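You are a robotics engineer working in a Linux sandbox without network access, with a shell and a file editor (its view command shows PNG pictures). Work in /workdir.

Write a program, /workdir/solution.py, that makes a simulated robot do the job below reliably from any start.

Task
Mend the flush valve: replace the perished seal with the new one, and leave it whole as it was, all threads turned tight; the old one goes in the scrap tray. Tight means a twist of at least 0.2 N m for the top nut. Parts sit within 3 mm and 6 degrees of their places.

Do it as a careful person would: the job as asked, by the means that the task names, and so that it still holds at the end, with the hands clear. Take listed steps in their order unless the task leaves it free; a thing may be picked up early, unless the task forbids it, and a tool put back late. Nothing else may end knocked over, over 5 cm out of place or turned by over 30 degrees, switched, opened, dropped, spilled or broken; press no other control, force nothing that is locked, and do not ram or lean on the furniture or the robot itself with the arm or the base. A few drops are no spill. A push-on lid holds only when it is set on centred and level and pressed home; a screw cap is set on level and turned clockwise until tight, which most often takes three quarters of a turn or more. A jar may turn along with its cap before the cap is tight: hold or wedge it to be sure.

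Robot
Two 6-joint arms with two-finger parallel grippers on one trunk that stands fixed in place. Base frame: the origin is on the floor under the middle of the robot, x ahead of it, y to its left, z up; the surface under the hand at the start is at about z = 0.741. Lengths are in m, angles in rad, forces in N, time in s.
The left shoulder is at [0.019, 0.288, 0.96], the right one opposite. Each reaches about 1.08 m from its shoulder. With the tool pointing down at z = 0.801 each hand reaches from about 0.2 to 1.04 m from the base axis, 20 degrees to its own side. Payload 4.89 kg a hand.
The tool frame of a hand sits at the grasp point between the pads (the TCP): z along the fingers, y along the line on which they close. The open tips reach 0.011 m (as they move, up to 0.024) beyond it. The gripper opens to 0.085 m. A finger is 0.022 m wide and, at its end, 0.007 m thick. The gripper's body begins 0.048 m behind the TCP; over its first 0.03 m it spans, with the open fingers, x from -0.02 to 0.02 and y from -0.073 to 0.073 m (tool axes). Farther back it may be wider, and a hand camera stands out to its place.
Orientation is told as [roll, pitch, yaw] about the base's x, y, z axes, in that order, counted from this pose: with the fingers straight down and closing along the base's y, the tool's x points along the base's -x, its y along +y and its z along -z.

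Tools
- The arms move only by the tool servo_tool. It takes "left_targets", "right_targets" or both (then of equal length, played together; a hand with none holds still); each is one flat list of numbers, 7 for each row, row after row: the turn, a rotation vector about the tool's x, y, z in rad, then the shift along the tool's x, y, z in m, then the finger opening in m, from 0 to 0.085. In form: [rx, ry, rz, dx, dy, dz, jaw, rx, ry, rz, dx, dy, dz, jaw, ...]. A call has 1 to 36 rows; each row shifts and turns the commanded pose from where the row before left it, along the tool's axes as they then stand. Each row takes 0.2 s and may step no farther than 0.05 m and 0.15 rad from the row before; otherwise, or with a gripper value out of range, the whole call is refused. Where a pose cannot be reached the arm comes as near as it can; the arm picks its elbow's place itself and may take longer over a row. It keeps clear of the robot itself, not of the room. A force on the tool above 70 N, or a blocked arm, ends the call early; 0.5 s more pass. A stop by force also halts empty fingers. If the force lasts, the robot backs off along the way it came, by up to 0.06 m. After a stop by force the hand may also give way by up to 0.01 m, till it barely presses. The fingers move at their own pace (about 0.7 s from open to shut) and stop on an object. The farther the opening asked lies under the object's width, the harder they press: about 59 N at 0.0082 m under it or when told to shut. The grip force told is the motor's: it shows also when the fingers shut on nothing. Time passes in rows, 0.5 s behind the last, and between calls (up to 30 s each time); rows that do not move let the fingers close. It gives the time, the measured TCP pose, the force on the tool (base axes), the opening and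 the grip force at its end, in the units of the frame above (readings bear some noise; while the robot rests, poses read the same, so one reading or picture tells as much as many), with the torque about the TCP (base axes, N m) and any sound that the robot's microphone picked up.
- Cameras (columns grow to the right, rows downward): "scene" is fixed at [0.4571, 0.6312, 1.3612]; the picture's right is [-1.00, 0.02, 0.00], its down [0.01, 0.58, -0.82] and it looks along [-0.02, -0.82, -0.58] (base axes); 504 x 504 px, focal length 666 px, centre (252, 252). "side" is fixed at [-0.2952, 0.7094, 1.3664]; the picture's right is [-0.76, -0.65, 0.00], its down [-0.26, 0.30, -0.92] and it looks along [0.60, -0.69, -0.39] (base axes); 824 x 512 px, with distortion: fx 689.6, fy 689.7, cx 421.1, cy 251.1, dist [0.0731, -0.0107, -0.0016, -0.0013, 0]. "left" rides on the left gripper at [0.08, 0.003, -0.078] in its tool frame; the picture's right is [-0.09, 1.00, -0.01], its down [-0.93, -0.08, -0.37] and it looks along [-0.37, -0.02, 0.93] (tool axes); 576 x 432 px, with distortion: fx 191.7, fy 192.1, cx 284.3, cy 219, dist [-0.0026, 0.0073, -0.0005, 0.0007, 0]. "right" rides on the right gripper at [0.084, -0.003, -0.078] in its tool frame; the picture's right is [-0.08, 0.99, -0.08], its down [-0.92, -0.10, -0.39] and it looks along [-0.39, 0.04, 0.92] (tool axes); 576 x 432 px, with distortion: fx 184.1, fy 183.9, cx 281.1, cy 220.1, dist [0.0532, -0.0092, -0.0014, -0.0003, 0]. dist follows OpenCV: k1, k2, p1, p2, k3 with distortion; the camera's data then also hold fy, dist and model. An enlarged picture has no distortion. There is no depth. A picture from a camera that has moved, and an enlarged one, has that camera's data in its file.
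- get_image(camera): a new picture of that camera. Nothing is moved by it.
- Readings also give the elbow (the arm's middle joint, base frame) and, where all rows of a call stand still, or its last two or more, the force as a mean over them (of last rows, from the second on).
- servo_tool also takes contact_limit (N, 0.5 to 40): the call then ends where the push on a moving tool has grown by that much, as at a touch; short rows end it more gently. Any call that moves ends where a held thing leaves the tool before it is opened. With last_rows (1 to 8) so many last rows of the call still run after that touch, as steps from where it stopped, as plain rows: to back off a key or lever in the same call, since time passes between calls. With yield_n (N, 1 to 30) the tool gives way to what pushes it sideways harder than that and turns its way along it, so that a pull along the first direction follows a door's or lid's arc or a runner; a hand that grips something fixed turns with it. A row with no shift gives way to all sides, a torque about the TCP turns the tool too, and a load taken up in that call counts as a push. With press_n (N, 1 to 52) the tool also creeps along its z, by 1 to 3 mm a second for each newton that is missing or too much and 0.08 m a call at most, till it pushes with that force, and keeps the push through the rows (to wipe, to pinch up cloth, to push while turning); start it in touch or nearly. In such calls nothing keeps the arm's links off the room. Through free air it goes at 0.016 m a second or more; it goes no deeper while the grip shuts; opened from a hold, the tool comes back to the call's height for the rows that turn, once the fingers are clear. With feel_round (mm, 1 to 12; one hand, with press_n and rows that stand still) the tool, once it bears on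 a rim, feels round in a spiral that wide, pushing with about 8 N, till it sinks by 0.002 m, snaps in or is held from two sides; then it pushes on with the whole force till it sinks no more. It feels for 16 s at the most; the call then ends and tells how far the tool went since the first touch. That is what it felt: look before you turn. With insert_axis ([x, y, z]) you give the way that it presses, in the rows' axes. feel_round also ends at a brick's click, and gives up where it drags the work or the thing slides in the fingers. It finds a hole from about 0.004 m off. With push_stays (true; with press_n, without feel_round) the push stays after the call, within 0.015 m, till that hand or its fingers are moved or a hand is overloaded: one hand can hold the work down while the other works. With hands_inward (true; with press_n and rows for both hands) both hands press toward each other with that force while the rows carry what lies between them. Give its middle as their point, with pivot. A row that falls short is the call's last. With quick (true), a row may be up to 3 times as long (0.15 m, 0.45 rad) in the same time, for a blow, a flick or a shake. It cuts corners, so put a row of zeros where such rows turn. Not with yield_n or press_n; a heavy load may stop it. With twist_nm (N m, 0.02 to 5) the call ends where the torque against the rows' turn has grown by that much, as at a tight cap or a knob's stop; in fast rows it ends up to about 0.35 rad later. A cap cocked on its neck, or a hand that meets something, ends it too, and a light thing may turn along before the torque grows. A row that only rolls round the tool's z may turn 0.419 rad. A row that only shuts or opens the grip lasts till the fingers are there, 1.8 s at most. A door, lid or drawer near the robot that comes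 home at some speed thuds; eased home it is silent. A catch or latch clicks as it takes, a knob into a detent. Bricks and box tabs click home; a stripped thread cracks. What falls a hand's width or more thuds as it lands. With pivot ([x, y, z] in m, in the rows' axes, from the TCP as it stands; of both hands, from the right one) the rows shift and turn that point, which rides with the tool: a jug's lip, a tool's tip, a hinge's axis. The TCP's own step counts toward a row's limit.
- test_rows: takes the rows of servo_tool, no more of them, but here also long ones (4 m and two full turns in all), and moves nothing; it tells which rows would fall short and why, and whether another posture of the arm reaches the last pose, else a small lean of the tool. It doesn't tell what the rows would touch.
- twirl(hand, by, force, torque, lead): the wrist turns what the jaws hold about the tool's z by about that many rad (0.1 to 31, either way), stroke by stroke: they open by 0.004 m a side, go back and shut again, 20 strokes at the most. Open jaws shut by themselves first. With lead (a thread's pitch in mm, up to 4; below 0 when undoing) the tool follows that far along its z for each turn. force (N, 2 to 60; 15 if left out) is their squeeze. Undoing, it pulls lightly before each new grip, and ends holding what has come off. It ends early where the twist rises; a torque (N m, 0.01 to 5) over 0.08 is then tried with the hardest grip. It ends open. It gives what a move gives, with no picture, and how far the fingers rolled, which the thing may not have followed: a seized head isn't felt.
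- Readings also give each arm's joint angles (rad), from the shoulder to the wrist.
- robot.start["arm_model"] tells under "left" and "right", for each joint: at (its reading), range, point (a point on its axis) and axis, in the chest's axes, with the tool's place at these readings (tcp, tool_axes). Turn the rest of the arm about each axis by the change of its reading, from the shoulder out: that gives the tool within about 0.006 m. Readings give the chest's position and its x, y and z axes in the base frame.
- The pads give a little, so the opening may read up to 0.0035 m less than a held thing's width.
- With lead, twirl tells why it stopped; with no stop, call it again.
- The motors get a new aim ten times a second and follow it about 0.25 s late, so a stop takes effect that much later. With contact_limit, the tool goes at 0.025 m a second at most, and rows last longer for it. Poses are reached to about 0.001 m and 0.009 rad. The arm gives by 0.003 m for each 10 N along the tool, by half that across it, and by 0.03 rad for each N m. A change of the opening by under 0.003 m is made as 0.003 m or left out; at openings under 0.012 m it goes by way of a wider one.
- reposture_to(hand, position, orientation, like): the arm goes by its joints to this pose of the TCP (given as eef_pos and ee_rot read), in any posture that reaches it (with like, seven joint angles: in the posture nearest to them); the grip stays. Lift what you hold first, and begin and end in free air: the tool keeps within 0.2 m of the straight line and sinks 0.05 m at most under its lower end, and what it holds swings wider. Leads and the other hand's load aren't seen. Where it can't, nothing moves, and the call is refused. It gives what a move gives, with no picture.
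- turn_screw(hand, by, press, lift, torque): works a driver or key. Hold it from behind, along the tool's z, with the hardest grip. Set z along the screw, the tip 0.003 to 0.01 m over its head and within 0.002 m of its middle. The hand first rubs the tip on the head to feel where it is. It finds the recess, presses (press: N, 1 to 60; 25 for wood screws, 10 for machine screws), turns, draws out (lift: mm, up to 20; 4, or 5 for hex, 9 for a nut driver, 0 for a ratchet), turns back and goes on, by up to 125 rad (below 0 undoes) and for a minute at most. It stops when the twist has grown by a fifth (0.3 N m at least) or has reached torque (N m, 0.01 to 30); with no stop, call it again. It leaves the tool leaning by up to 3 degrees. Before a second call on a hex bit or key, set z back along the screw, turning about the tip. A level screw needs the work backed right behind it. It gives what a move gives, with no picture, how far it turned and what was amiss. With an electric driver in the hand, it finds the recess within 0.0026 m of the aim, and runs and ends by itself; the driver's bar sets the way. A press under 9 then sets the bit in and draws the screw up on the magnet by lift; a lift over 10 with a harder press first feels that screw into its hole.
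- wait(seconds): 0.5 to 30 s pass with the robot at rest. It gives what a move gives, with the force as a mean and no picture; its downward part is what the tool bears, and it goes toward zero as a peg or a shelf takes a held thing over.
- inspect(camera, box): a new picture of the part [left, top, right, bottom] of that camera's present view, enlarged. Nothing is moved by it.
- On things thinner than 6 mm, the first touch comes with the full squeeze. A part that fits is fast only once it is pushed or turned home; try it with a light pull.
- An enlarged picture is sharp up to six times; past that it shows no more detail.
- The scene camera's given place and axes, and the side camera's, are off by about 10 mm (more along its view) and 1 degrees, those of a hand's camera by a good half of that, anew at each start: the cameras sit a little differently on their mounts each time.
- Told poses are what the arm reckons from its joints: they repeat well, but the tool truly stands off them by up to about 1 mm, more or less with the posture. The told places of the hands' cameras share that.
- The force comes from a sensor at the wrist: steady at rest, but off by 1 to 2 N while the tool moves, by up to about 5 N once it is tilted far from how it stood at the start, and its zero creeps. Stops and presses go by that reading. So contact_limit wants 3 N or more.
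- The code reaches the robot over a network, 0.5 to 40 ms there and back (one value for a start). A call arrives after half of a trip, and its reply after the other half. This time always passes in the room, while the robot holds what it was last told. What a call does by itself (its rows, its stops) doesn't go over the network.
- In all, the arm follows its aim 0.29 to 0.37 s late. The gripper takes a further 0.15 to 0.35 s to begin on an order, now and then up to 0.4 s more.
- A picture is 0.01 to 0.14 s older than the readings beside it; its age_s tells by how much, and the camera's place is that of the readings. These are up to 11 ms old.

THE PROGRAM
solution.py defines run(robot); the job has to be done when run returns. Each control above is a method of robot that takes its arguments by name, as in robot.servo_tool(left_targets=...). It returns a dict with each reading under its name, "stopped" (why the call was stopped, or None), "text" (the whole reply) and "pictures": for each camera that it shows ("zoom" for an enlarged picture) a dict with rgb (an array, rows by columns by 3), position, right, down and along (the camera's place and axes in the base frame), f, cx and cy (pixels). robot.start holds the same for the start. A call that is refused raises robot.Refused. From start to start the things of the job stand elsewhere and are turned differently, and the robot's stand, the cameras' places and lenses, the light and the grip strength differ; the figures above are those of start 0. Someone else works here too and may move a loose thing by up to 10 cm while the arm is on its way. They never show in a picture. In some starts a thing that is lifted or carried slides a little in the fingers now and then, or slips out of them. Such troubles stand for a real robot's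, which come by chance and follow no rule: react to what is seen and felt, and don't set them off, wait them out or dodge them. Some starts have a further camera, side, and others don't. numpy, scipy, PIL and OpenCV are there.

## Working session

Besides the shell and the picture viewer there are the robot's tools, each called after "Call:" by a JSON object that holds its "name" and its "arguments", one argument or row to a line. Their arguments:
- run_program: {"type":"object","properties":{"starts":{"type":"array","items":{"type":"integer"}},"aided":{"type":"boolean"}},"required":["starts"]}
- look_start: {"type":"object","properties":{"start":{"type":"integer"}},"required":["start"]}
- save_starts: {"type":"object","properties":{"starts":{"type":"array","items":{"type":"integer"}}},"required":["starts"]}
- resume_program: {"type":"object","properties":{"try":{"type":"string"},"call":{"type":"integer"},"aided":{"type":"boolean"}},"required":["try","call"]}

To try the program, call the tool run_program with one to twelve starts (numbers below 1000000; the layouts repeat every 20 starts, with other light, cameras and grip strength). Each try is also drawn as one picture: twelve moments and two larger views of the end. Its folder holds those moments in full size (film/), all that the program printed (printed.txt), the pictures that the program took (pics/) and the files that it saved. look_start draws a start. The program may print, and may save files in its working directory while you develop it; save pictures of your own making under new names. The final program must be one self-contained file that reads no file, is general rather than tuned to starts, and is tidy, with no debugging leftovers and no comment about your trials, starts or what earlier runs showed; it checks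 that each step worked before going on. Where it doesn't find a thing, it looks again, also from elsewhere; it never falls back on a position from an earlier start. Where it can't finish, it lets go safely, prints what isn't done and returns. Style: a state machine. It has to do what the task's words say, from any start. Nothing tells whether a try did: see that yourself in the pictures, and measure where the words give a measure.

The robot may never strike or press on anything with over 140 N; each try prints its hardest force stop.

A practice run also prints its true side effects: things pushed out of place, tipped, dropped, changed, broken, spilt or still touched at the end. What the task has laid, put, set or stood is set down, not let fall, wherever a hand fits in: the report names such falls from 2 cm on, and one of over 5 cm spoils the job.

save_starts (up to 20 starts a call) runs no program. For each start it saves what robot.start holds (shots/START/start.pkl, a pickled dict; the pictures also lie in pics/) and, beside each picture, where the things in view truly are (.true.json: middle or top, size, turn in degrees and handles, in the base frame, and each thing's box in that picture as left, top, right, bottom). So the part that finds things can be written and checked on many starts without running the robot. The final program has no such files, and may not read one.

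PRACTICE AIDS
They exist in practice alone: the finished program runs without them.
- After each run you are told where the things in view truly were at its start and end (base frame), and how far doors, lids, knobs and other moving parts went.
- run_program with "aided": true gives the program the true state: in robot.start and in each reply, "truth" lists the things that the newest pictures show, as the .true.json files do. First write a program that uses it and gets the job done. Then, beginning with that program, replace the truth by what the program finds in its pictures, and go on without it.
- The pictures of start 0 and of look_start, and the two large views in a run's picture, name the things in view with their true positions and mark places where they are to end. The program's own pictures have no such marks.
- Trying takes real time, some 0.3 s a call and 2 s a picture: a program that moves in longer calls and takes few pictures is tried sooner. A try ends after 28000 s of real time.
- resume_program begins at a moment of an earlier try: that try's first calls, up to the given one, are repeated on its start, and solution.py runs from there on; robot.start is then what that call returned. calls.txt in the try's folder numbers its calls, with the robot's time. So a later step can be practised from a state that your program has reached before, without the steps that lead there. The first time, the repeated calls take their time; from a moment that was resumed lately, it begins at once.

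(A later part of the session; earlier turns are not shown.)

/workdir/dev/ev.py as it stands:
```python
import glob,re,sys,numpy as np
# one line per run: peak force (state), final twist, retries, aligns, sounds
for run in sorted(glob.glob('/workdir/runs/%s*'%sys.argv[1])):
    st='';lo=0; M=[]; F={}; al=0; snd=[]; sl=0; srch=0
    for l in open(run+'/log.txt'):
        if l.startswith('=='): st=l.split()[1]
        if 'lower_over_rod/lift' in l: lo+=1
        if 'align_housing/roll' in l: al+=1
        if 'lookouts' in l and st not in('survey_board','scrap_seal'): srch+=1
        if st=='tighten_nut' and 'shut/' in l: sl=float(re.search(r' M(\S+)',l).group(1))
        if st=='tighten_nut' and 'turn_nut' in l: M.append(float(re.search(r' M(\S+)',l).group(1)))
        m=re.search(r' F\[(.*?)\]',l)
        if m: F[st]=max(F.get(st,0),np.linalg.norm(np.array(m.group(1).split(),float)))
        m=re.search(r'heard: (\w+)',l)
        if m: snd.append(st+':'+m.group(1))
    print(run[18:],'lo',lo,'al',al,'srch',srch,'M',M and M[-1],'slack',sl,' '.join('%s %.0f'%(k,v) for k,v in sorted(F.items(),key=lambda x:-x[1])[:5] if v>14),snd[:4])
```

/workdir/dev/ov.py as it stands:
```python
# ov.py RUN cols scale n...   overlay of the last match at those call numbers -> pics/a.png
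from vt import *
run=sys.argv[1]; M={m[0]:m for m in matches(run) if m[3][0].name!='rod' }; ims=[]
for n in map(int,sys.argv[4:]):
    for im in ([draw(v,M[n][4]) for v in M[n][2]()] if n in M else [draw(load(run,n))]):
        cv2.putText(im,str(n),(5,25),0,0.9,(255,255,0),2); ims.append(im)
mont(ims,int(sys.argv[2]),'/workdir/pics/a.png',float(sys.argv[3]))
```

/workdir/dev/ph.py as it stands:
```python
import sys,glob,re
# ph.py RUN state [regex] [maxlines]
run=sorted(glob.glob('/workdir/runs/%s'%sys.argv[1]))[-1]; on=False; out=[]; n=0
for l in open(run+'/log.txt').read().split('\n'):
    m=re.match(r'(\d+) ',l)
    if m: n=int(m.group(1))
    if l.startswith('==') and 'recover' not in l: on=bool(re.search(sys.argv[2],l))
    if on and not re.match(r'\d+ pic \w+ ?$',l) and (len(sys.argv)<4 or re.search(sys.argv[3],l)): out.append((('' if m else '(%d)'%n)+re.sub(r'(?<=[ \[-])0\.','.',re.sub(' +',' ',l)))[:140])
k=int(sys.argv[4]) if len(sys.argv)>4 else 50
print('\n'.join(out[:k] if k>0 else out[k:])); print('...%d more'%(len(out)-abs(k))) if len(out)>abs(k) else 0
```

Call:
{"name": "run_program", "arguments": {
  "starts": [2408,4001,4102,4204,4306,4407,4511,4614,4716,4819,4910,5008]
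}}

```text
start 2408: the program ran to its end; ended at 635 s after 440 calls; force stops 0; side effects: none; picture: runs/029_start2408/film.png
truly, at the start (base frame, m): new seal middle [0.477, 0.111, 0.771], turned -99.0 degrees; lift tube middle [0.425, -0.084, 0.814], turned -92.0 degrees; valve housing middle [0.425, -0.084, 0.815], turned -92.0 degrees; top nut middle [0.425, -0.084, 0.874], turned -92.0 degrees; perished seal middle [0.425, -0.084, 0.78], turned -92.0 degrees; scrap top [0.455, -0.283, 0.761], turned 2.0 degrees; fire extinguisher middle [0.586, -0.646, 0.911], turned 178.0 degrees; yellow t-shirt middle [0.625, 0.342, 0.772], its own corners (two of the hem, then the upper outer ends) [[0.563, 0.363, 0.746], [0.588, 0.274, 0.746], [0.618, 0.246, 0.746], [0.585, 0.426, 0.746]], the middle of its top edge [0.724, 0.318, 0.746], 20% lying open; valve leaflet middle [0.738, -0.217, 0.877], turned -102.0 degrees; scrap tray middle [0.455, -0.283, 0.769], turned 2.0 degrees; flush valve base middle [0.425, -0.084, 0.816], turned -92.0 degrees; valve board middle [0.388, -0.083, 0.756], turned -92.0 degrees
truly, at the end (base frame, m): new seal middle [0.426, -0.084, 0.78], turned -104.0 degrees; lift tube middle [0.425, -0.084, 0.814], turned -88.0 degrees; valve housing middle [0.426, -0.085, 0.815], turned -94.0 degrees; top nut middle [0.425, -0.084, 0.874], turned -14.0 degrees; perished seal middle [0.456, -0.283, 0.764], turned -89.0 degrees; scrap top [0.455, -0.283, 0.761], turned 2.0 degrees; scrap tray middle [0.455, -0.283, 0.769], turned 2.0 degrees; fire extinguisher middle [0.586, -0.646, 0.911], turned 178.0 degrees; valve leaflet middle [0.738, -0.217, 0.877], turned -102.0 degrees; yellow t-shirt middle [0.625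, 0.342, 0.772], its own corners (two of the hem, then the upper outer ends) [[0.563, 0.363, 0.746], [0.588, 0.274, 0.746], [0.618, 0.246, 0.746], [0.585, 0.426, 0.746]], the middle of its top edge [0.724, 0.318, 0.746], 20% lying open; flush valve base middle [0.425, -0.084, 0.816], turned -93.0 degrees; valve board middle [0.388, -0.083, 0.756], turned -92.0 degrees
The valve is mended and the old seal is in the scrap tray.

start 4001: the program ran to its end; ended at 618 s after 422 calls; force stops 0; side effects: none; picture: runs/029_start4001/film.png
truly, at the start (base frame, m): new seal middle [0.866, 0.204, 0.769], turned -85.0 degrees; lift tube middle [0.824, -0.005, 0.815], turned -89.0 degrees; valve float middle [0.824, -0.005, 0.8], turned -89.0 degrees; valve housing middle [0.824, -0.005, 0.816], turned -89.0 degrees; top nut middle [0.824, -0.005, 0.878], turned -89.0 degrees; perished seal middle [0.824, -0.005, 0.779], turned -89.0 degrees; scrap top [0.865, -0.2, 0.758], turned 33.0 degrees
truly, at the end (base frame, m): new seal middle [0.825, -0.005, 0.779], turned -108.0 degrees; lift tube middle [0.825, -0.005, 0.815], turned -78.0 degrees; valve float middle [0.825, -0.004, 0.8], turned -79.0 degrees; valve housing middle [0.825, -0.005, 0.816], turned -88.0 degrees; top nut middle [0.825, -0.005, 0.878], turned 97.0 degrees; perished seal middle [0.866, -0.201, 0.761], turned -123.0 degrees; scrap top [0.866, -0.2, 0.758], turned 32.0 degrees; scrap tray middle [0.866, -0.2, 0.766], turned 32.0 degrees; yellow t-shirt middle [0.995, 0.433, 0.77], its own corners (two of the hem, then the upper outer ends) [[0.932, 0.45, 0.744], [0.962, 0.363, 0.744], [0.993, 0.337, 0.743], [0.949, 0.514, 0.743]], the middle of its top edge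 [1.095, 0.415, 0.744], 20% lying open; flush valve base middle [0.825, -0.005, 0.817], turned -90.0 degrees; valve board middle [0.786, -0.006, 0.754], turned -89.0 degrees; fire extinguisher middle [1.018, -0.558, 0.907], turned -179.0 degrees
The valve is mended and the old seal is in the scrap tray.

start 4102: the program ran to its end; ended at 551 s after 388 calls; force stops 0; side effects: none; picture: runs/029_start4102/film.png
truly, at the start (base frame, m): new seal middle [0.561, 0.224, 0.765], turned -101.0 degrees; lift tube middle [0.53, 0.014, 0.812], turned -87.0 degrees; valve float middle [0.53, 0.014, 0.797], turned -87.0 degrees; valve housing middle [0.53, 0.014, 0.813], turned -87.0 degrees; top nut middle [0.53, 0.014, 0.877], turned -4.0 degrees; perished seal middle [0.53, 0.014, 0.775], turned -87.0 degrees; scrap top [0.568, -0.19, 0.754], turned 175.0 degrees; scrap tray middle [0.568, -0.19, 0.762], turned 175.0 degrees; fire extinguisher middle [0.736, -0.53, 0.905], turned -177.0 degrees; flush valve base middle [0.53, 0.014, 0.814], turned -87.0 degrees; valve leaflet middle [0.77, 0.024, 0.87], turned -92.0 degrees; yellow t-shirt middle [0.689, 0.457, 0.765], its own corners (two of the hem, then the upper outer ends) [[0.626, 0.472, 0.739], [0.658, 0.386, 0.739], [0.69, 0.36, 0.738], [0.641, 0.537, 0.738]], the middle of its top edge [0.79, 0.441, 0.739], 20% lying open; valve board middle [0.491, 0.012, 0.75], turned -87.0 degrees
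truly, at the end (base frame, m): new seal middle [0.53, 0.014, 0.775], turned -103.0 degrees; lift tube middle [0.53, 0.014, 0.812], turned -88.0 degrees; valve float middle [0.53, 0.014, 0.797], turned -88.0 degrees; valve housing middle [0.53, 0.015, 0.813], turned -87.0 degrees; top nut middle [0.53, 0.014, 0.877], turned -47.0 degrees; perished seal middle [0.567, -0.193, 0.757], turned -120.0 degrees; scrap top [0.569, -0.19, 0.754], turned 175.0 degrees; scrap tray middle [0.569, -0.19, 0.762], turned 175.0 degrees; yellow t-shirt middle [0.689, 0.457, 0.765], its own corners (two of the hem, then the upper outer ends) [[0.626, 0.472, 0.739], [0.658, 0.386, 0.739], [0.69, 0.36, 0.738], [0.641, 0.537, 0.738]], the middle of its top edge [0.79, 0.441, 0.739], 20% lying open; flush valve base middle [0.53, 0.014, 0.814], turned -88.0 degrees; valve board middle [0.491, 0.012, 0.75], turned -87.0 degrees; fire extinguisher middle [0.736, -0.53, 0.905], turned -177.0 degrees
The valve is mended and the old seal is in the scrap tray.

start 4204: the program ran to its end; ended at 614 s after 434 calls; force stops 0; side effects: none; picture: runs/029_start4204/film.png
truly, at the start (base frame, m): new seal middle [0.509, 0.206, 0.758], turned -109.0 degrees; lift tube middle [0.494, -0.009, 0.805], turned -81.0 degrees; valve float middle [0.494, -0.009, 0.79], turned -81.0 degrees; valve housing middle [0.494, -0.009, 0.806], turned -81.0 degrees; top nut middle [0.494, -0.009, 0.872], turned 143.0 degrees; perished seal middle [0.494, -0.009, 0.768], turned -81.0 degrees; scrap top [0.54, -0.206, 0.747], turned -145.0 degrees; scrap tray middle [0.54, -0.206, 0.756], turned -145.0 degrees; flush valve base middle [0.494, -0.009, 0.807], turned -81.0 degrees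; valve leaflet middle [0.777, 0.033, 0.863], turned -96.0 degrees; yellow t-shirt middle [0.6, 0.449, 0.758], its own corners (two of the hem, then the upper outer ends) [[0.535, 0.456, 0.732], [0.578, 0.375, 0.732], [0.612, 0.353, 0.731], [0.544, 0.523, 0.731]], the middle of its top edge [0.702, 0.445, 0.732], 20% lying open; valve board middle [0.455, -0.016, 0.743], turned -81.0 degrees
truly, at the end (base frame, m): new seal middle [0.494, -0.009, 0.768], turned -103.0 degrees; lift tube middle [0.494, -0.009, 0.805], turned -81.0 degrees; valve float middle [0.495, -0.009, 0.79], turned -81.0 degrees; valve housing middle [0.494, -0.01, 0.806], turned -80.0 degrees; top nut middle [0.494, -0.009, 0.87], turned 31.0 degrees; perished seal middle [0.54, -0.207, 0.75], turned -113.0 degrees; scrap top [0.54, -0.206, 0.747], turned -145.0 degrees; scrap tray middle [0.54, -0.206, 0.756], turned -145.0 degrees; flush valve base middle [0.494, -0.009, 0.807], turned -82.0 degrees; yellow t-shirt middle [0.6, 0.449, 0.758], its own corners (two of the hem, then the upper outer ends) [[0.535, 0.456, 0.732], [0.578, 0.375, 0.732], [0.612, 0.353, 0.731], [0.544, 0.523, 0.731]], the middle of its top edge [0.702, 0.445, 0.732], 20% lying open; valve board middle [0.455, -0.016, 0.743], turned -81.0 degrees; fire extinguisher middle [0.763, -0.527, 0.897], turned -171.0 degrees
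Setback while trying to start the new seal on the rod: the left hand was stopped: stopped in row 7 (left hand): the held thing left the tool; the commanded pose is now the measured one
The valve is mended and the old seal is in the scrap tray.

start 4306: the program ran to its end; ended at 637 s after 432 calls; force stops 0; side effects: none; picture: runs/029_start4306/film.png
truly, at the start (base frame, m): new seal middle [0.656, 0.143, 0.773], turned -99.0 degrees; lift tube middle [0.567, -0.042, 0.817], turned -104.0 degrees; valve float middle [0.567, -0.042, 0.803], turned -104.0 degrees; valve housing middle [0.567, -0.042, 0.818], turned -104.0 degrees; top nut middle [0.567, -0.042, 0.88], turned 67.0 degrees; perished seal middle [0.567, -0.042, 0.782], turned -104.0 degrees; scrap top [0.544, -0.238, 0.763], turned 14.0 degrees; scrap tray middle [0.544, -0.238, 0.771], turned 14.0 degrees; flush valve base middle [0.567, -0.042, 0.819], turned -104.0 degrees; valve board middle [0.531, -0.033, 0.758], turned -104.0 degrees; fire extinguisher middle [0.607, -0.624, 0.914], turned 166.0 degrees; valve leaflet middle [0.82, -0.028, 0.879], turned -105.0 degrees
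truly, at the end (base frame, m): new seal middle [0.568, -0.042, 0.783], turned -101.0 degrees; lift tube middle [0.568, -0.043, 0.818], turned -102.0 degrees; valve float middle [0.568, -0.043, 0.803], turned -103.0 degrees; valve housing middle [0.568, -0.042, 0.818], turned -105.0 degrees; top nut middle [0.568, -0.042, 0.879], turned -92.0 degrees; perished seal middle [0.543, -0.239, 0.766], turned -137.0 degrees; scrap top [0.544, -0.238, 0.763], turned 14.0 degrees; scrap tray middle [0.544, -0.238, 0.771], turned 14.0 degrees; flush valve base middle [0.568, -0.042, 0.819], turned -105.0 degrees; valve board middle [0.531, -0.033, 0.758], turned -104.0 degrees; yellow t-shirt middle [0.851, 0.334, 0.774], its own corners (two of the hem, then the upper outer ends) [[0.794, 0.367, 0.748], [0.8, 0.275, 0.748], [0.823, 0.241, 0.748], [0.828, 0.424, 0.748]], the middle of its top edge [0.942, 0.289, 0.748], 20% lying open; fire extinguisher middle [0.607, -0.624, 0.914], turned 166.0 degrees
The valve is mended and the old seal is in the scrap tray.

start 4407: the program ran to its end; ended at 826 s after 558 calls; force stops 0; side effects: none; picture: runs/029_start4407/film.png
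truly, at the start (base frame, m): new seal middle [0.699, 0.208, 0.761], turned 83.0 degrees; valve float middle [0.632, 0.003, 0.792], turned -97.0 degrees; valve housing middle [0.632, 0.003, 0.808], turned -97.0 degrees; top nut middle [0.632, 0.003, 0.872], turned -97.0 degrees; perished seal middle [0.632, 0.003, 0.77], turned -97.0 degrees; scrap top [0.641, -0.213, 0.75], turned -64.0 degrees; scrap tray middle [0.641, -0.213, 0.759], turned -64.0 degrees; flush valve base middle [0.632, 0.003, 0.809], turned -97.0 degrees; valve board middle [0.592, 0.008, 0.745], turned -97.0 degrees; yellow t-shirt middle [0.863, 0.413, 0.761], its own corners (two of the hem, then the upper outer ends) [[0.802, 0.438, 0.734], [0.82, 0.348, 0.734], [0.847, 0.318, 0.734], [0.829, 0.5, 0.734]], the middle of its top edge [0.959, 0.38, 0.734], 20% lying open
truly, at the end (base frame, m): new seal middle [0.632, 0.003, 0.77], turned 83.0 degrees; valve float middle [0.631, 0.004, 0.792], turned -95.0 degrees; valve housing middle [0.632, 0.004, 0.808], turned -99.0 degrees; top nut middle [0.632, 0.003, 0.872], turned -147.0 degrees; perished seal middle [0.642, -0.215, 0.753], turned -139.0 degrees; scrap top [0.641, -0.213, 0.75], turned -64.0 degrees; scrap tray middle [0.641, -0.213, 0.759], turned -64.0 degrees; yellow t-shirt middle [0.863, 0.413, 0.761], its own corners (two of the hem, then the upper outer ends) [[0.802, 0.438, 0.734], [0.82, 0.348, 0.734], [0.847, 0.318, 0.734], [0.829, 0.5, 0.734]], the middle of its top edge [0.959, 0.38, 0.734], 20% lying open; flush valve base middle [0.632, 0.003, 0.809], turned -98.0 degrees; valve board middle [0.592, 0.008, 0.745], turned -97.0 degrees; fire extinguisher middle [0.744, -0.566, 0.901], turned 173.0 degrees
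Setback while trying to turn the housing as it was: the housing does not turn as it should
Setback while trying to turn the housing as it was: the housing does not turn as it should
The valve is mended and the old seal is in the scrap tray.

start 4511: the program ran to its end; ended at 609 s after 413 calls; force stops 0; side effects: none; picture: runs/029_start4511/film.png
truly, at the start (base frame, m): new seal middle [0.549, 0.123, 0.771], turned -90.0 degrees; lift tube middle [0.481, -0.076, 0.818], turned -96.0 degrees; valve float middle [0.481, -0.076, 0.803], turned -96.0 degrees; valve housing middle [0.481, -0.076, 0.818], turned -96.0 degrees; top nut middle [0.481, -0.076, 0.883], turned 172.0 degrees; perished seal middle [0.481, -0.076, 0.781], turned -96.0 degrees; scrap top [0.479, -0.291, 0.761], turned 103.0 degrees; yellow t-shirt middle [0.709, 0.335, 0.772], its own corners (two of the hem, then the upper outer ends) [[0.648, 0.36, 0.746], [0.667, 0.27, 0.746], [0.694, 0.24, 0.745], [0.674, 0.422, 0.745]], the middle of its top edge [0.806, 0.303, 0.746], 20% lying open; fire extinguisher middle [0.599, -0.646, 0.912], turned 174.0 degrees; scrap tray middle [0.479, -0.291, 0.769], turned 103.0 degrees
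truly, at the end (base frame, m): new seal middle [0.482, -0.076, 0.781], turned -88.0 degrees; lift tube middle [0.482, -0.076, 0.818], turned -97.0 degrees; valve float middle [0.482, -0.075, 0.803], turned -98.0 degrees; valve housing middle [0.482, -0.076, 0.818], turned -95.0 degrees; top nut middle [0.482, -0.076, 0.881], turned 69.0 degrees; perished seal middle [0.48, -0.291, 0.764], turned -114.0 degrees; scrap top [0.479, -0.291, 0.761], turned 103.0 degrees; scrap tray middle [0.479, -0.291, 0.769], turned 103.0 degrees; yellow t-shirt middle [0.709, 0.335, 0.772], its own corners (two of the hem, then the upper outer ends) [[0.648, 0.36, 0.746], [0.667, 0.27, 0.746], [0.694, 0.24, 0.745], [0.674, 0.422, 0.745]], the middle of its top edge [0.806, 0.303, 0.746], 20% lying open; flush valve base middle [0.482, -0.076, 0.82], turned -97.0 degrees; valve board middle [0.443, -0.072, 0.756], turned -96.0 degrees; fire extinguisher middle [0.599, -0.646, 0.912], turned 174.0 degrees
The valve is mended and the old seal is in the scrap tray.

start 4614: the program ran to its end; ended at 561 s after 392 calls; force stops 0; side effects: none; picture: runs/029_start4614/film.png
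truly, at the start (base frame, m): new seal middle [0.633, 0.173, 0.771], turned 72.0 degrees; lift tube middle [0.558, -0.006, 0.814], turned -101.0 degrees; valve float middle [0.558, -0.006, 0.8], turned -101.0 degrees; valve housing middle [0.558, -0.006, 0.815], turned -101.0 degrees; top nut middle [0.558, -0.006, 0.875], turned 156.0 degrees; perished seal middle [0.558, -0.006, 0.78], turned -101.0 degrees; scrap top [0.546, -0.196, 0.761], turned -141.0 degrees; scrap tray middle [0.546, -0.196, 0.769], turned -141.0 degrees; flush valve base middle [0.558, -0.006, 0.816], turned -101.0 degrees; valve board middle [0.522, 0.001, 0.756], turned -101.0 degrees; valve leaflet middle [0.861, -0.119, 0.878], turned -105.0 degrees; fire extinguisher middle [0.629, -0.584, 0.913], turned 169.0 degrees
truly, at the end (base frame, m): new seal middle [0.559, -0.006, 0.78], turned 71.0 degrees; lift tube middle [0.559, -0.006, 0.814], turned -102.0 degrees; valve float middle [0.559, -0.006, 0.801], turned -103.0 degrees; valve housing middle [0.56, -0.006, 0.815], turned -102.0 degrees; top nut middle [0.559, -0.006, 0.874], turned 94.0 degrees; perished seal middle [0.547, -0.198, 0.764], turned -136.0 degrees; scrap top [0.547, -0.196, 0.761], turned -142.0 degrees; scrap tray middle [0.547, -0.196, 0.769], turned -142.0 degrees; yellow t-shirt middle [0.823, 0.383, 0.773], its own corners (two of the hem, then the upper outer ends) [[0.765, 0.413, 0.747], [0.776, 0.322, 0.747], [0.8, 0.29, 0.746], [0.796, 0.473, 0.746]], the middle of its top edge [0.917, 0.343, 0.747], 20% lying open; flush valve base middle [0.559, -0.006, 0.816], turned -102.0 degrees; valve board middle [0.523, 0.001, 0.756], turned -101.0 degrees; fire extinguisher middle [0.629, -0.584, 0.913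], turned 169.0 degrees
The valve is mended and the old seal is in the scrap tray.

start 4716: the program ran to its end; ended at 680 s after 536 calls; force stops 0; side effects: none; picture: runs/029_start4716/film.png
truly, at the start (base frame, m): new seal middle [0.545, 0.18, 0.765], turned -111.0 degrees; valve float middle [0.491, -0.012, 0.794], turned -94.0 degrees; valve housing middle [0.491, -0.012, 0.809], turned -94.0 degrees; top nut middle [0.491, -0.012, 0.869], turned -94.0 degrees; perished seal middle [0.491, -0.012, 0.774], turned -94.0 degrees; scrap top [0.504, -0.204, 0.754], turned 68.0 degrees; scrap tray middle [0.504, -0.204, 0.763], turned 68.0 degrees; valve leaflet middle [0.738, -0.111, 0.871], turned -100.0 degrees; flush valve base middle [0.491, -0.012, 0.81], turned -94.0 degrees
truly, at the end (base frame, m): new seal middle [0.491, -0.012, 0.774], turned -112.0 degrees; valve float middle [0.49, -0.01, 0.794], turned -82.0 degrees; valve housing middle [0.491, -0.015, 0.814], turned -99.0 degrees; top nut middle [0.491, -0.012, 0.875], turned 80.0 degrees; perished seal middle [0.505, -0.205, 0.757], turned -127.0 degrees; scrap top [0.504, -0.204, 0.754], turned 68.0 degrees; scrap tray middle [0.504, -0.204, 0.763], turned 68.0 degrees; yellow t-shirt middle [0.706, 0.407, 0.766], its own corners (two of the hem, then the upper outer ends) [[0.644, 0.43, 0.74], [0.666, 0.341, 0.74], [0.694, 0.312, 0.74], [0.668, 0.493, 0.74]], the middle of its top edge [0.803, 0.379, 0.74], 20% lying open; flush valve base middle [0.491, -0.012, 0.81], turned -95.0 degrees; valve board middle [0.454, -0.009, 0.75], turned -94.0 degrees; fire extinguisher middle [0.631, -0.575, 0.908], turned 176.0 degrees
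Setback while trying to inspect the work: the nut does not sit in its place
Setback while trying to inspect the work: the nut does not sit in its place
Setback while trying to inspect the work: the nut does not sit in its place
Setback while trying to inspect the work: the nut does not sit in its place
Setback while trying to inspect the work: the nut does not sit in its place
Setback while trying to inspect the work: the nut does not sit in its place
Setback while trying to inspect the work: the nut does not sit in its place
Setback while trying to inspect the work: the nut does not sit in its place
Setback while trying to inspect the work: the nut does not sit in its place
Not done: inspect the work

start 4819: the program ran to its end; ended at 601 s after 410 calls; force stops 0; side effects: none; picture: runs/029_start4819/film.png
truly, at the start (base frame, m): new seal middle [0.54, 0.146, 0.76], turned 71.0 degrees; lift tube middle [0.481, -0.06, 0.807], turned -93.0 degrees; valve float middle [0.481, -0.06, 0.792], turned -93.0 degrees; valve housing middle [0.481, -0.06, 0.808], turned -93.0 degrees; top nut middle [0.481, -0.06, 0.872], turned -93.0 degrees; perished seal middle [0.481, -0.06, 0.77], turned -93.0 degrees; scrap top [0.511, -0.266, 0.749], turned -15.0 degrees; flush valve base middle [0.481, -0.06, 0.809], turned -93.0 degrees; scrap tray middle [0.511, -0.266, 0.758], turned -15.0 degrees; valve board middle [0.442, -0.058, 0.745], turned -93.0 degrees; yellow t-shirt middle [0.683, 0.365, 0.76], its own corners (two of the hem, then the upper outer ends) [[0.621, 0.386, 0.734], [0.645, 0.297, 0.734], [0.674, 0.269, 0.733], [0.643, 0.449, 0.733]], the middle of its top edge [0.782, 0.339, 0.734], 20% lying open; valve leaflet middle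 [0.789, -0.075, 0.865], turned -89.0 degrees; fire extinguisher middle [0.633, -0.625, 0.898], turned 177.0 degrees
truly, at the end (base frame, m): new seal middle [0.482, -0.06, 0.77], turned 69.0 degrees; lift tube middle [0.482, -0.06, 0.807], turned -93.0 degrees; valve float middle [0.483, -0.061, 0.792], turned -93.0 degrees; valve housing middle [0.481, -0.06, 0.808], turned -96.0 degrees; top nut middle [0.482, -0.06, 0.872], turned -152.0 degrees; perished seal middle [0.512, -0.268, 0.752], turned -134.0 degrees; scrap top [0.512, -0.266, 0.749], turned -15.0 degrees; scrap tray middle [0.512, -0.266, 0.758], turned -15.0 degrees; yellow t-shirt middle [0.683, 0.365, 0.76], its own corners (two of the hem, then the upper outer ends) [[0.621, 0.386, 0.734], [0.645, 0.297, 0.734], [0.674, 0.269, 0.733], [0.643, 0.449, 0.733]], the middle of its top edge [0.782, 0.339, 0.734], 20% lying open; flush valve base middle [0.482, -0.06, 0.809], turned -94.0 degrees; valve board middle [0.442, -0.058, 0.745], turned -93.0 degrees; fire extinguisher middle [0.633, -0.625, 0.898], turned 177.0 degrees
Setback while trying to start the nut on its thread: the nut did not take the thread
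The valve is mended and the old seal is in the scrap tray.

start 4910: the program ran to its end; ended at 574 s after 395 calls; force stops 0; side effects: none; picture: runs/029_start4910/film.png
truly, at the start (base frame, m): new seal middle [0.687, 0.181, 0.761], turned -55.0 degrees; valve housing middle [0.749, -0.007, 0.806], turned -60.0 degrees; top nut middle [0.749, -0.007, 0.868], turned 71.0 degrees; perished seal middle [0.749, -0.007, 0.77], turned -60.0 degrees; scrap top [0.863, -0.171, 0.751], turned 124.0 degrees; yellow t-shirt middle [0.687, 0.46, 0.763], its own corners (two of the hem, then the upper outer ends) [[0.624, 0.444, 0.736], [0.693, 0.383, 0.736], [0.732, 0.375, 0.736], [0.608, 0.509, 0.736]], the middle of its top edge [0.784, 0.493, 0.736], 20% lying open; flush valve base middle [0.749, -0.007, 0.807], turned -60.0 degrees; valve board middle [0.717, -0.026, 0.746], turned -60.0 degrees; scrap tray middle [0.863, -0.171, 0.76], turned 124.0 degrees
truly, at the end (base frame, m): new seal middle [0.749, -0.007, 0.77], turned -79.0 degrees; valve housing middle [0.749, -0.007, 0.806], turned -59.0 degrees; top nut middle [0.749, -0.007, 0.866], turned -6.0 degrees; perished seal middle [0.862, -0.169, 0.754], turned -92.0 degrees; scrap top [0.864, -0.171, 0.751], turned 124.0 degrees; scrap tray middle [0.864, -0.171, 0.76], turned 124.0 degrees; yellow t-shirt middle [0.687, 0.46, 0.763], its own corners (two of the hem, then the upper outer ends) [[0.624, 0.444, 0.736], [0.693, 0.383, 0.736], [0.732, 0.375, 0.736], [0.608, 0.509, 0.736]], the middle of its top edge [0.784, 0.493, 0.736], 20% lying open; flush valve base middle [0.749, -0.007, 0.807], turned -61.0 degrees; valve board middle [0.717, -0.026, 0.746], turned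 -60.0 degrees; fire extinguisher middle [1.187, -0.395, 0.9], turned -150.0 degrees
The valve is mended and the old seal is in the scrap tray.

start 5008: the program ran to its end; ended at 638 s after 456 calls; force stops 0; side effects: none; picture: runs/029_start5008/film.png
truly, at the start (base frame, m): new seal middle [0.477, 0.111, 0.771], turned -99.0 degrees; lift tube middle [0.425, -0.084, 0.814], turned -92.0 degrees; valve float middle [0.425, -0.084, 0.8], turned -92.0 degrees; valve housing middle [0.425, -0.084, 0.815], turned -92.0 degrees; top nut middle [0.425, -0.084, 0.874], turned -92.0 degrees; perished seal middle [0.425, -0.084, 0.78], turned -92.0 degrees; scrap top [0.455, -0.283, 0.761], turned 2.0 degrees; valve leaflet middle [0.738, -0.217, 0.877], turned -102.0 degrees; scrap tray middle [0.455, -0.283, 0.769], turned 2.0 degrees; fire extinguisher middle [0.585, -0.646, 0.911], turned 178.0 degrees; flush valve base middle [0.425, -0.084, 0.816], turned -92.0 degrees; yellow t-shirt middle [0.625, 0.342, 0.772], its own corners (two of the hem, then the upper outer ends) [[0.563, 0.363, 0.746], [0.588, 0.274, 0.746], [0.618, 0.246, 0.746], [0.585, 0.426, 0.746]], the middle of its top edge [0.724, 0.317, 0.746], 20% lying open; valve board middle [0.388, -0.083, 0.756], turned -92.0 degrees
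truly, at the end (base frame, m): new seal middle [0.426, -0.084, 0.78], turned -103.0 degrees; lift tube middle [0.426, -0.084, 0.814], turned -82.0 degrees; valve float middle [0.426, -0.084, 0.8], turned -97.0 degrees; valve housing middle [0.425, -0.084, 0.815], turned -95.0 degrees; top nut middle [0.426, -0.084, 0.874], turned 35.0 degrees; perished seal middle [0.455, -0.283, 0.764], turned -93.0 degrees; scrap top [0.455, -0.283, 0.761], turned 2.0 degrees; scrap tray middle [0.455, -0.283, 0.769], turned 2.0 degrees; fire extinguisher middle [0.585, -0.646, 0.911], turned 178.0 degrees; valve leaflet middle [0.738, -0.217, 0.877], turned -102.0 degrees; yellow t-shirt middle [0.625, 0.342, 0.772], its own corners (two of the hem, then the upper outer ends) [[0.563, 0.363, 0.746], [0.588, 0.274, 0.746], [0.618, 0.246, 0.746], [0.585, 0.426, 0.746]], the middle of its top edge [0.724, 0.317, 0.746], 20% lying open; flush valve base middle [0.426, -0.084, 0.816], turned -93.0 degrees; valve board middle [0.388, -0.083, 0.756], turned -92.0 degrees
The valve is mended and the old seal is in the scrap tray.
```

```bash
cd /workdir; python dev/ev.py 029 | cut -c1-150; python dev/ph.py 029_start4716 'fit_housing|start_nut|align' '^(?!.*test)' 100
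```

```text
start2408 lo 0 al 0 srch 1 M 0.38 slack 0.0 pull_seal 24 start_seal 19 seat_seal 19 []
start4001 lo 0 al 0 srch 0 M 0.37 slack -0.03 pull_seal 26 []
start4102 lo 0 al 0 srch 0 M 0.41 slack 0.03 pull_seal 30 []
start4204 lo 1 al 1 srch 1 M 0.42 slack 0.03 pull_seal 27 []
start4306 lo 0 al 1 srch 0 M 0.36 slack 0.0 pull_seal 22 []
start4407 lo 0 al 8 srch 0 M 0.38 slack 0.02 pull_seal 25 []
start4511 lo 0 al 0 srch 0 M 0.39 slack 0.0 pull_seal 27 []
start4614 lo 0 al 0 srch 0 M 0.34 slack -0.02 pull_seal 29 start_seal 27 seat_seal 26 []
start4716 lo 1 al 0 srch 0 M 0.42 slack 0.04 pull_seal 23 []
start4819 lo 0 al 0 srch 0 M 0.4 slack -0.02 pull_seal 27 []
start4910 lo 0 al 0 srch 0 M 0.37 slack 0.01 pull_seal 25 []
start5008 lo 0 al 0 srch 0 M 0.45 slack 0.03 pull_seal 24 seat_seal 18 start_seal 18 []
(286)== fit_housing t389 real 764
288 r make_room/stand_by t391 [366.1 -302.6 1021.5] F[-.1 -.1 .4] M0.02 g63.6 
290 l approach/travel t393 [359.9 -2.1 890.6] F[.8 -.5 .5] M0.02 g85.2 
(291) match fit housing sup .87 d[.4 -.0 -.7] tilt .0 
(291) match fit housing sup .81 d[.0 .0 .0] tilt .0 
292 l approach/settle t394 [359.9 -1.0 890.6] F[.8 -.5 .6] M0.01 g85.2 
293 l approach/settle t395 [359.9 -.9 889.4] F[.3 -.4 1.0] M0.02 g85.2 
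294 l approach/feel t398 [359.8 -1.4 824.2] F[1.0 -.6 .7] M0.00 g85.2 
(295) match fit housing sup .95 d[.2 -.6 -.7] tilt .0 
(295) match fit housing sup .79 d[.2 -.2 .0] tilt .0 
296 l approach/settle t399 [359.8 -1.3 825.5] F[.8 -.6 1.1] M0.00 g85.2 
297 l shut/set_jaw t401 [359.8 -1.3 825.8] F[.8 -.1 1.2] M0.01 g68.4 
298 l lift_off/lift t404 [359.6 -.9 961.8] F[.7 -.3 -.1] M0.00 g68.4 
299 l offer/travel t407 [489.3 -11.2 962.0] F[.9 -.4 -.2] M-.01 g68.4 
300 r offer/travel t409 [384.5 -118.6 941.3] F[-.4 .4 1.1] M0.05 g63.6 
(302) match review_load housing sup .83 d[.1 .4 .2] tilt .2 
(302) match track_base plate sup .96 d[-.0 .0 .0] tilt .0 
(302) match track_base rod end sup .81 d[.6 .1 .0] tilt .0 
303 l offer/settle t410 [490.7 -12.8 953.0] F[.8 -.6 -.1] M0.04 g68.4 
304 l offer/settle t411 [489.8 -12.7 952.8] F[.5 -.5 .4] M0.02 g68.4 
305 l lower_over_rod/feel t416 [490.9 -13.5 846.8] F[.7 .1 .1] M0.02 g68.4 TOUCH 
(307) match review_load housing sup .83 d[-.3 -.4 -.2] tilt .4 
308 l lower_over_rod/lift t418 [490.7 -13.6 849.7] F[.5 -.1 -.6] M0.01 g68.4 
309 l lower_over_rod/settle t419 [490.7 -13.6 849.7] F[.2 .0 -.8] M0.01 g68.4 
310 l lower_over_rod/settle t420 [491.3 -11.8 850.1] F[.3 -.6 -.1] M0.02 g68.4 
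311 l lower_over_rod/feel t421 [491.8 -12.0 832.8] F[.4 -1.0 1.2] M0.05 g68.4 TOUCH 
312 l let_go/set_jaw t423 [491.8 -12.0 832.8] F[.2 -.7 .8] M0.03 g80.4 
313 l leave/lift t425 [491.6 -12.1 897.5] F[.6 -.1 .3] M0.01 g80.4 
314 l watch/travel t427 [403.2 108.8 941.5] F[1.0 -.6 .6] M-.03 g80.4 
315 r watch/travel t428 [385.5 -118.7 941.2] F[-.7 -.6 .6] M0.07 g63.6 
(317) match check_seated housing sup .88 d[-.5 .2 .5] tilt .3 
(317)== start_nut t428 real 820
319 r make_room/stand_by t430 [523.9 -346.3 1021.7] F[.0 -.3 .4] M0.04 g63.6 
321 l approach/travel t433 [368.4 -122.7 827.5] F[.3 -.2 .0] M0.01 g45.2 
(322) match fit nut sup .98 d[.3 -.5 -.7] tilt .0 
(322) match fit nut sup .97 d[.0 .0 .0] tilt .0 
323 l approach/settle t434 [368.6 -123.4 827.8] F[-.2 -.1 .0] M0.01 g45.2 
324 l approach/settle t435 [368.5 -123.5 826.6] F[-.2 .0 .2] M0.01 g45.2 
325 l approach/feel t438 [368.7 -122.9 777.7] F[-.1 -.1 .2] M0.01 g45.2 
(326) match fit nut sup .97 d[.3 -.2 -.7] tilt .0 
(326) match fit nut sup .97 d[-.0 .0 .0] tilt .0 
327 l shut/set_jaw t440 [368.7 -122.9 777.7] F[-.4 -.0 .1] M0.01 g27.2 
328 l lift_off/lift t443 [368.3 -122.9 914.2] F[-.2 -.3 -.2] M0.01 g27.2 
330 r make_room/stand_by t445 [366.9 -302.8 1021.8] F[-.3 -.4 .7] M0.05 g63.6 
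332 l offer/travel t448 [489.6 -12.7 914.6] F[-.3 .1 .1] M0.02 g27.2 
333 r offer/travel t450 [384.7 -118.6 941.4] F[-.4 .3 1.1] M0.03 g63.6 
(335) match review_load nut sup .98 d[.5 -.8 -.8] tilt .5 
(335) match track_base plate sup .88 d[-.3 .5 .0] tilt .0 
(335) match track_base rod end sup 1.00 d[1.0 -.2 .0] tilt .0 
336 l offer/settle t451 [491.0 -11.5 905.6] F[-.3 .0 .0] M0.01 g27.2 
338 r make_room/stand_by t453 [367.0 -301.8 1022.5] F[-.1 -.1 .1] M0.03 g63.6 
339 l start_nut/roll t455 [491.8 -13.4 905.9] F[-.1 .1 .0] M0.00 g27.2 
340 l start_nut/feel t457 [491.8 -12.8 894.7] F[-.9 .8 .9] M0.00 g27.2 TOUCH 
341 l start_nut/lift t458 [491.7 -12.8 894.7] F[-1.6 2.4 4.5] M0.00 g27.2 
342 l turn_nut/roll t464 [492.1 -12.2 894.1] F[-.4 -.9 .4] M-.01 g27.2 TWIST 
343 l nut_lifts_off/lift t466 [492.3 -12.1 896.3] F[-.2 .0 -2.8] M-.02 g27.2 
344 l start_nut/nut_lifts_off t466 [492.3 -12.1 893.9] F[-.5 -.4 -1.0] M0.01 g27.2 
345 l let_go/set_jaw t468 [492.3 -12.1 893.9] F[-.3 -.3 -.2] M0.00 g38.8 
346 l leave/lift t469 [492.8 -12.0 944.3] F[-.8 .1 -.1] M-.02 g38.8 
(346)== align_housing t469 real 894
348 l align_housing/travel t474 [491.4 -11.9 919.8] F[-.5 -.4 .3] M0.00 g38.8 
349 r watch/travel t476 [385.0 -117.4 941.9] F[-.5 .1 1.3] M0.09 g63.6 
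(350) match see_pillars housing sup .63 d[3.1 -3.0 .0] tilt 2.6 
(350) pillars -49.0 None
```

```bash
cd /workdir; grep -a "pillars" runs/029_start4407/log.txt | grep -v match | tr '\n' ' '; python dev/ph.py 029_start4407 'align' '^(?!.*test)' 32
```

```text
   pillars -51.4 None    pillars -11.9 None    pillars -3.4 None    pillars -18.4 None    pillars -12.4 None    pillars 5.1 None    pillars -10.4 None    pillars -5.9 None    pillars 35.6 None    pillars -51.4 None (367)== align_housing t521 real 1029
369 l align_housing/travel t526 [632.5 3.7 923.0] F[.3 1.0 .2] M0.02 g41.1 
370 r watch/travel t528 [520.2 -99.4 936.2] F[.0 .6 .7] M-.02 g67.6 
(371) match see_pillars housing sup .39 d[3.1 -3.3 .0] tilt 1.7 
(371) pillars -11.9 None
372 l align_housing/set_jaw t530 [632.5 3.7 923.0] F[.3 1.0 .1] M0.02 g84.8 
373 l align_housing/settle t531 [632.2 3.7 881.8] F[.3 .6 .6] M0.03 g84.8 
374 l align_housing/settle t532 [631.7 4.6 880.9] F[.2 1.7 -.4] M0.02 g84.8 
375 l align_housing/feel t534 [631.9 4.3 850.7] F[.1 1.0 .8] M0.02 g84.8 
376 l align_housing/settle t535 [632.9 4.9 851.8] F[-.2 1.4 .0] M0.02 g84.8 
377 l align_housing/settle t536 [632.4 3.5 851.8] F[.2 2.2 .6] M0.00 g84.8 
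378 l shut/set_jaw t538 [632.6 3.6 852.3] F[-.2 1.1 1.4] M0.00 g73.6 
379 l align_housing/roll t539 [632.8 3.8 852.5] F[1.1 2.2 .4] M-.09 g73.6 TWIST 
380 l let_go/set_jaw t540 [633.1 3.3 852.4] F[-.3 1.4 .2] M0.01 g85.3 
381 l align_housing/lift t542 [633.1 3.5 922.5] F[.0 1.8 -.2] M0.00 g85.3 
382 l align_housing/travel t544 [632.4 3.9 921.1] F[.5 .9 .3] M0.01 g85.3 
383 r watch/travel t545 [520.2 -99.5 936.1] F[-.3 -.4 .4] M-.01 g67.6 
(384) match see_pillars housing sup .37 d[3.1 -3.2 .0] tilt .8 
(384) pillars -3.4 None
385 l align_housing/set_jaw t546 [632.4 3.9 921.1] F[.4 .9 .8] M0.02 g85.3 
386 l align_housing/settle t548 [632.5 3.8 881.9] F[-.5 .7 .4] M0.01 g85.3 
387 l align_housing/settle t549 [631.8 4.9 881.3] F[.1 .8 .2] M0.03 g85.3 
388 l align_housing/feel t551 [631.9 4.8 851.6] F[.2 1.8 .7] M0.02 g85.3 
389 l align_housing/settle t552 [632.5 3.7 851.6] F[.3 1.4 1.2] M0.02 g85.3 
390 l shut/set_jaw t553 [632.5 3.7 851.9] F[.7 1.5 1.1] M0.01 g73.3 
391 l align_housing/roll t555 [632.3 3.8 851.9] F[-.4 .9 3.4] M-.03 g73.3 
392 l let_go/set_jaw t556 [632.2 4.1 850.6] F[-.0 1.3 1.2] M0.00 g85.3 
393 l align_housing/lift t558 [632.1 3.4 921.1] F[.3 .9 -.2] M0.00 g85.3 
394 l align_housing/travel t561 [632.1 3.8 920.9] F[.3 .8 .2] M0.02 g85.3 
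395 r watch/travel t562 [520.2 -99.5 936.2] F[-.2 -.3 .3] M0.01 g67.6 
(396) match see_pillars housing sup .32 d[2.0 -2.1 .0] tilt 1.1 
(396) pillars -18.4 None
...93 more
```

```bash
cd /workdir; python dev/ph.py 029_start4407 'fit_housing|start_nut' '^(?!.*test)' 100 | tail -n +14 | cut -c1-120; cd dev;  python ov.py 029_start4716 3 0.85 317 335 350; cp ../pics/a.png ../pics/b.png;  python ov.py 029_start4407 3 0.85 371 384 396
```

```text
324 l offer/travel t459 [635.2 4.3 971.6] F[.9 .9 -1.0] M-.04 g73.3 
325 r offer/travel t462 [521.5 -100.3 935.4] F[.1 .6 .9] M0.00 g67.6 
(327) match review_load housing sup .78 d[.4 .5 -.4] tilt .6 
(327) match track_base plate sup .84 d[-2.0 .4 .0] tilt .0 
(327) match track_base rod end sup .82 d[1.0 -.2 .0] tilt .0 
328 l offer/settle t463 [632.5 2.1 962.2] F[.8 1.4 -1.2] M-.06 g73.3 
329 l offer/settle t464 [632.5 2.1 961.8] F[1.0 1.5 -.7] M-.06 g73.3 
330 l lower_over_rod/feel t470 [632.6 3.4 834.6] F[1.2 1.8 -.4] M-.07 g73.3 TOUCH 
331 l let_go/set_jaw t471 [632.6 3.4 834.6] F[1.2 2.0 -.5] M-.08 g84.8 
332 l leave/lift t473 [632.0 3.8 899.5] F[.7 1.2 -.6] M-.04 g84.8 
333 l watch/travel t475 [549.0 129.2 936.0] F[.7 2.3 -.1] M-.18 g84.8 
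334 r watch/travel t477 [520.6 -100.5 935.5] F[-.1 .2 .2] M0.02 g67.6 
(336) match check_seated housing sup .87 d[-.4 .1 .1] tilt .4 
(336)== start_nut t477 real 938
338 r make_room/stand_by t479 [652.1 -332.3 1014.8] F[-.1 .1 -.3] M0.00 g67.6 
340 l approach/travel t482 [500.2 -110.9 821.8] F[.7 1.1 .4] M0.02 g44.7 
(341) match fit nut sup .94 d[-.2 .0 .1] tilt .0 
(341) match fit nut sup .95 d[.0 -.0 .0] tilt .0 
342 l approach/settle t484 [500.7 -112.1 823.3] F[.7 .8 -.4] M0.02 g44.7 
343 l approach/feel t486 [500.9 -112.0 773.7] F[.3 1.6 .6] M0.02 g44.7 
(344) match fit nut sup 1.00 d[.3 .3 .5] tilt .0 
(344) match fit nut sup 1.00 d[.0 -.0 .0] tilt .0 
345 l approach/settle t488 [500.8 -112.2 772.8] F[.1 1.2 .1] M0.02 g44.7 
346 l approach/settle t489 [501.8 -111.5 773.0] F[.2 1.3 .1] M0.02 g44.7 
347 l shut/set_jaw t490 [501.8 -111.5 773.1] F[.1 1.1 .4] M0.01 g29.6 
348 l lift_off/lift t494 [501.6 -111.5 918.9] F[.9 1.1 -.4] M0.00 g29.6 
350 r make_room/stand_by t496 [496.4 -283.9 1015.7] F[.4 -.3 .1] M0.04 g67.6 
352 l offer/travel t499 [634.0 4.3 918.8] F[.0 1.0 .4] M0.02 g29.6 
353 r offer/travel t501 [520.2 -100.0 935.8] F[.2 .6 .9] M0.00 g67.6 
(355) match review_load nut sup .91 d[-.0 2.2 1.3] tilt 2.0 
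(355) match track_base plate sup .82 d[-.5 .5 .0] tilt .0 
(355) match track_base rod end sup 1.00 d[.4 -.0 .0] tilt .0 
356 l offer/settle t502 [631.5 3.1 906.4] F[.4 1.2 .1] M0.02 g29.6 
357 l offer/settle t503 [633.4 3.0 907.3] F[.5 1.1 .1] M0.01 g29.6 
359 r make_room/stand_by t505 [496.3 -283.3 1015.6] F[-.4 .1 -.1] M-.01 g67.6 
360 l start_nut/roll t508 [632.6 6.4 906.9] F[.7 1.0 -.2] M0.00 g29.6 
361 l start_nut/feel t509 [633.1 6.5 900.3] F[.7 1.2 .7] M0.00 g29.6 TOUCH 
362 l start_nut/lift t510 [633.0 6.5 900.3] F[.7 1.3 2.2] M0.00 g29.6 
363 l turn_nut/roll t516 [630.7 5.6 898.6] F[-1.4 3.1 -.2] M0.02 g29.6 
364 l nut_lifts_off/lift t518 [630.6 5.8 899.4] F[-1.2 3.2 -4.0] M-.01 g29.6 
365 l start_nut/nut_lifts_off t518 [630.5 5.8 898.7] F[-.7 3.1 -.1] M0.00 g29.6 
366 l let_go/set_jaw t520 [631.2 5.1 898.5] F[-.1 1.9 -.1] M0.01 g41.1 
367 l leave/lift t521 [631.0 5.1 949.0] F[.1 1.5 -.7] M0.00 g41.1 
```

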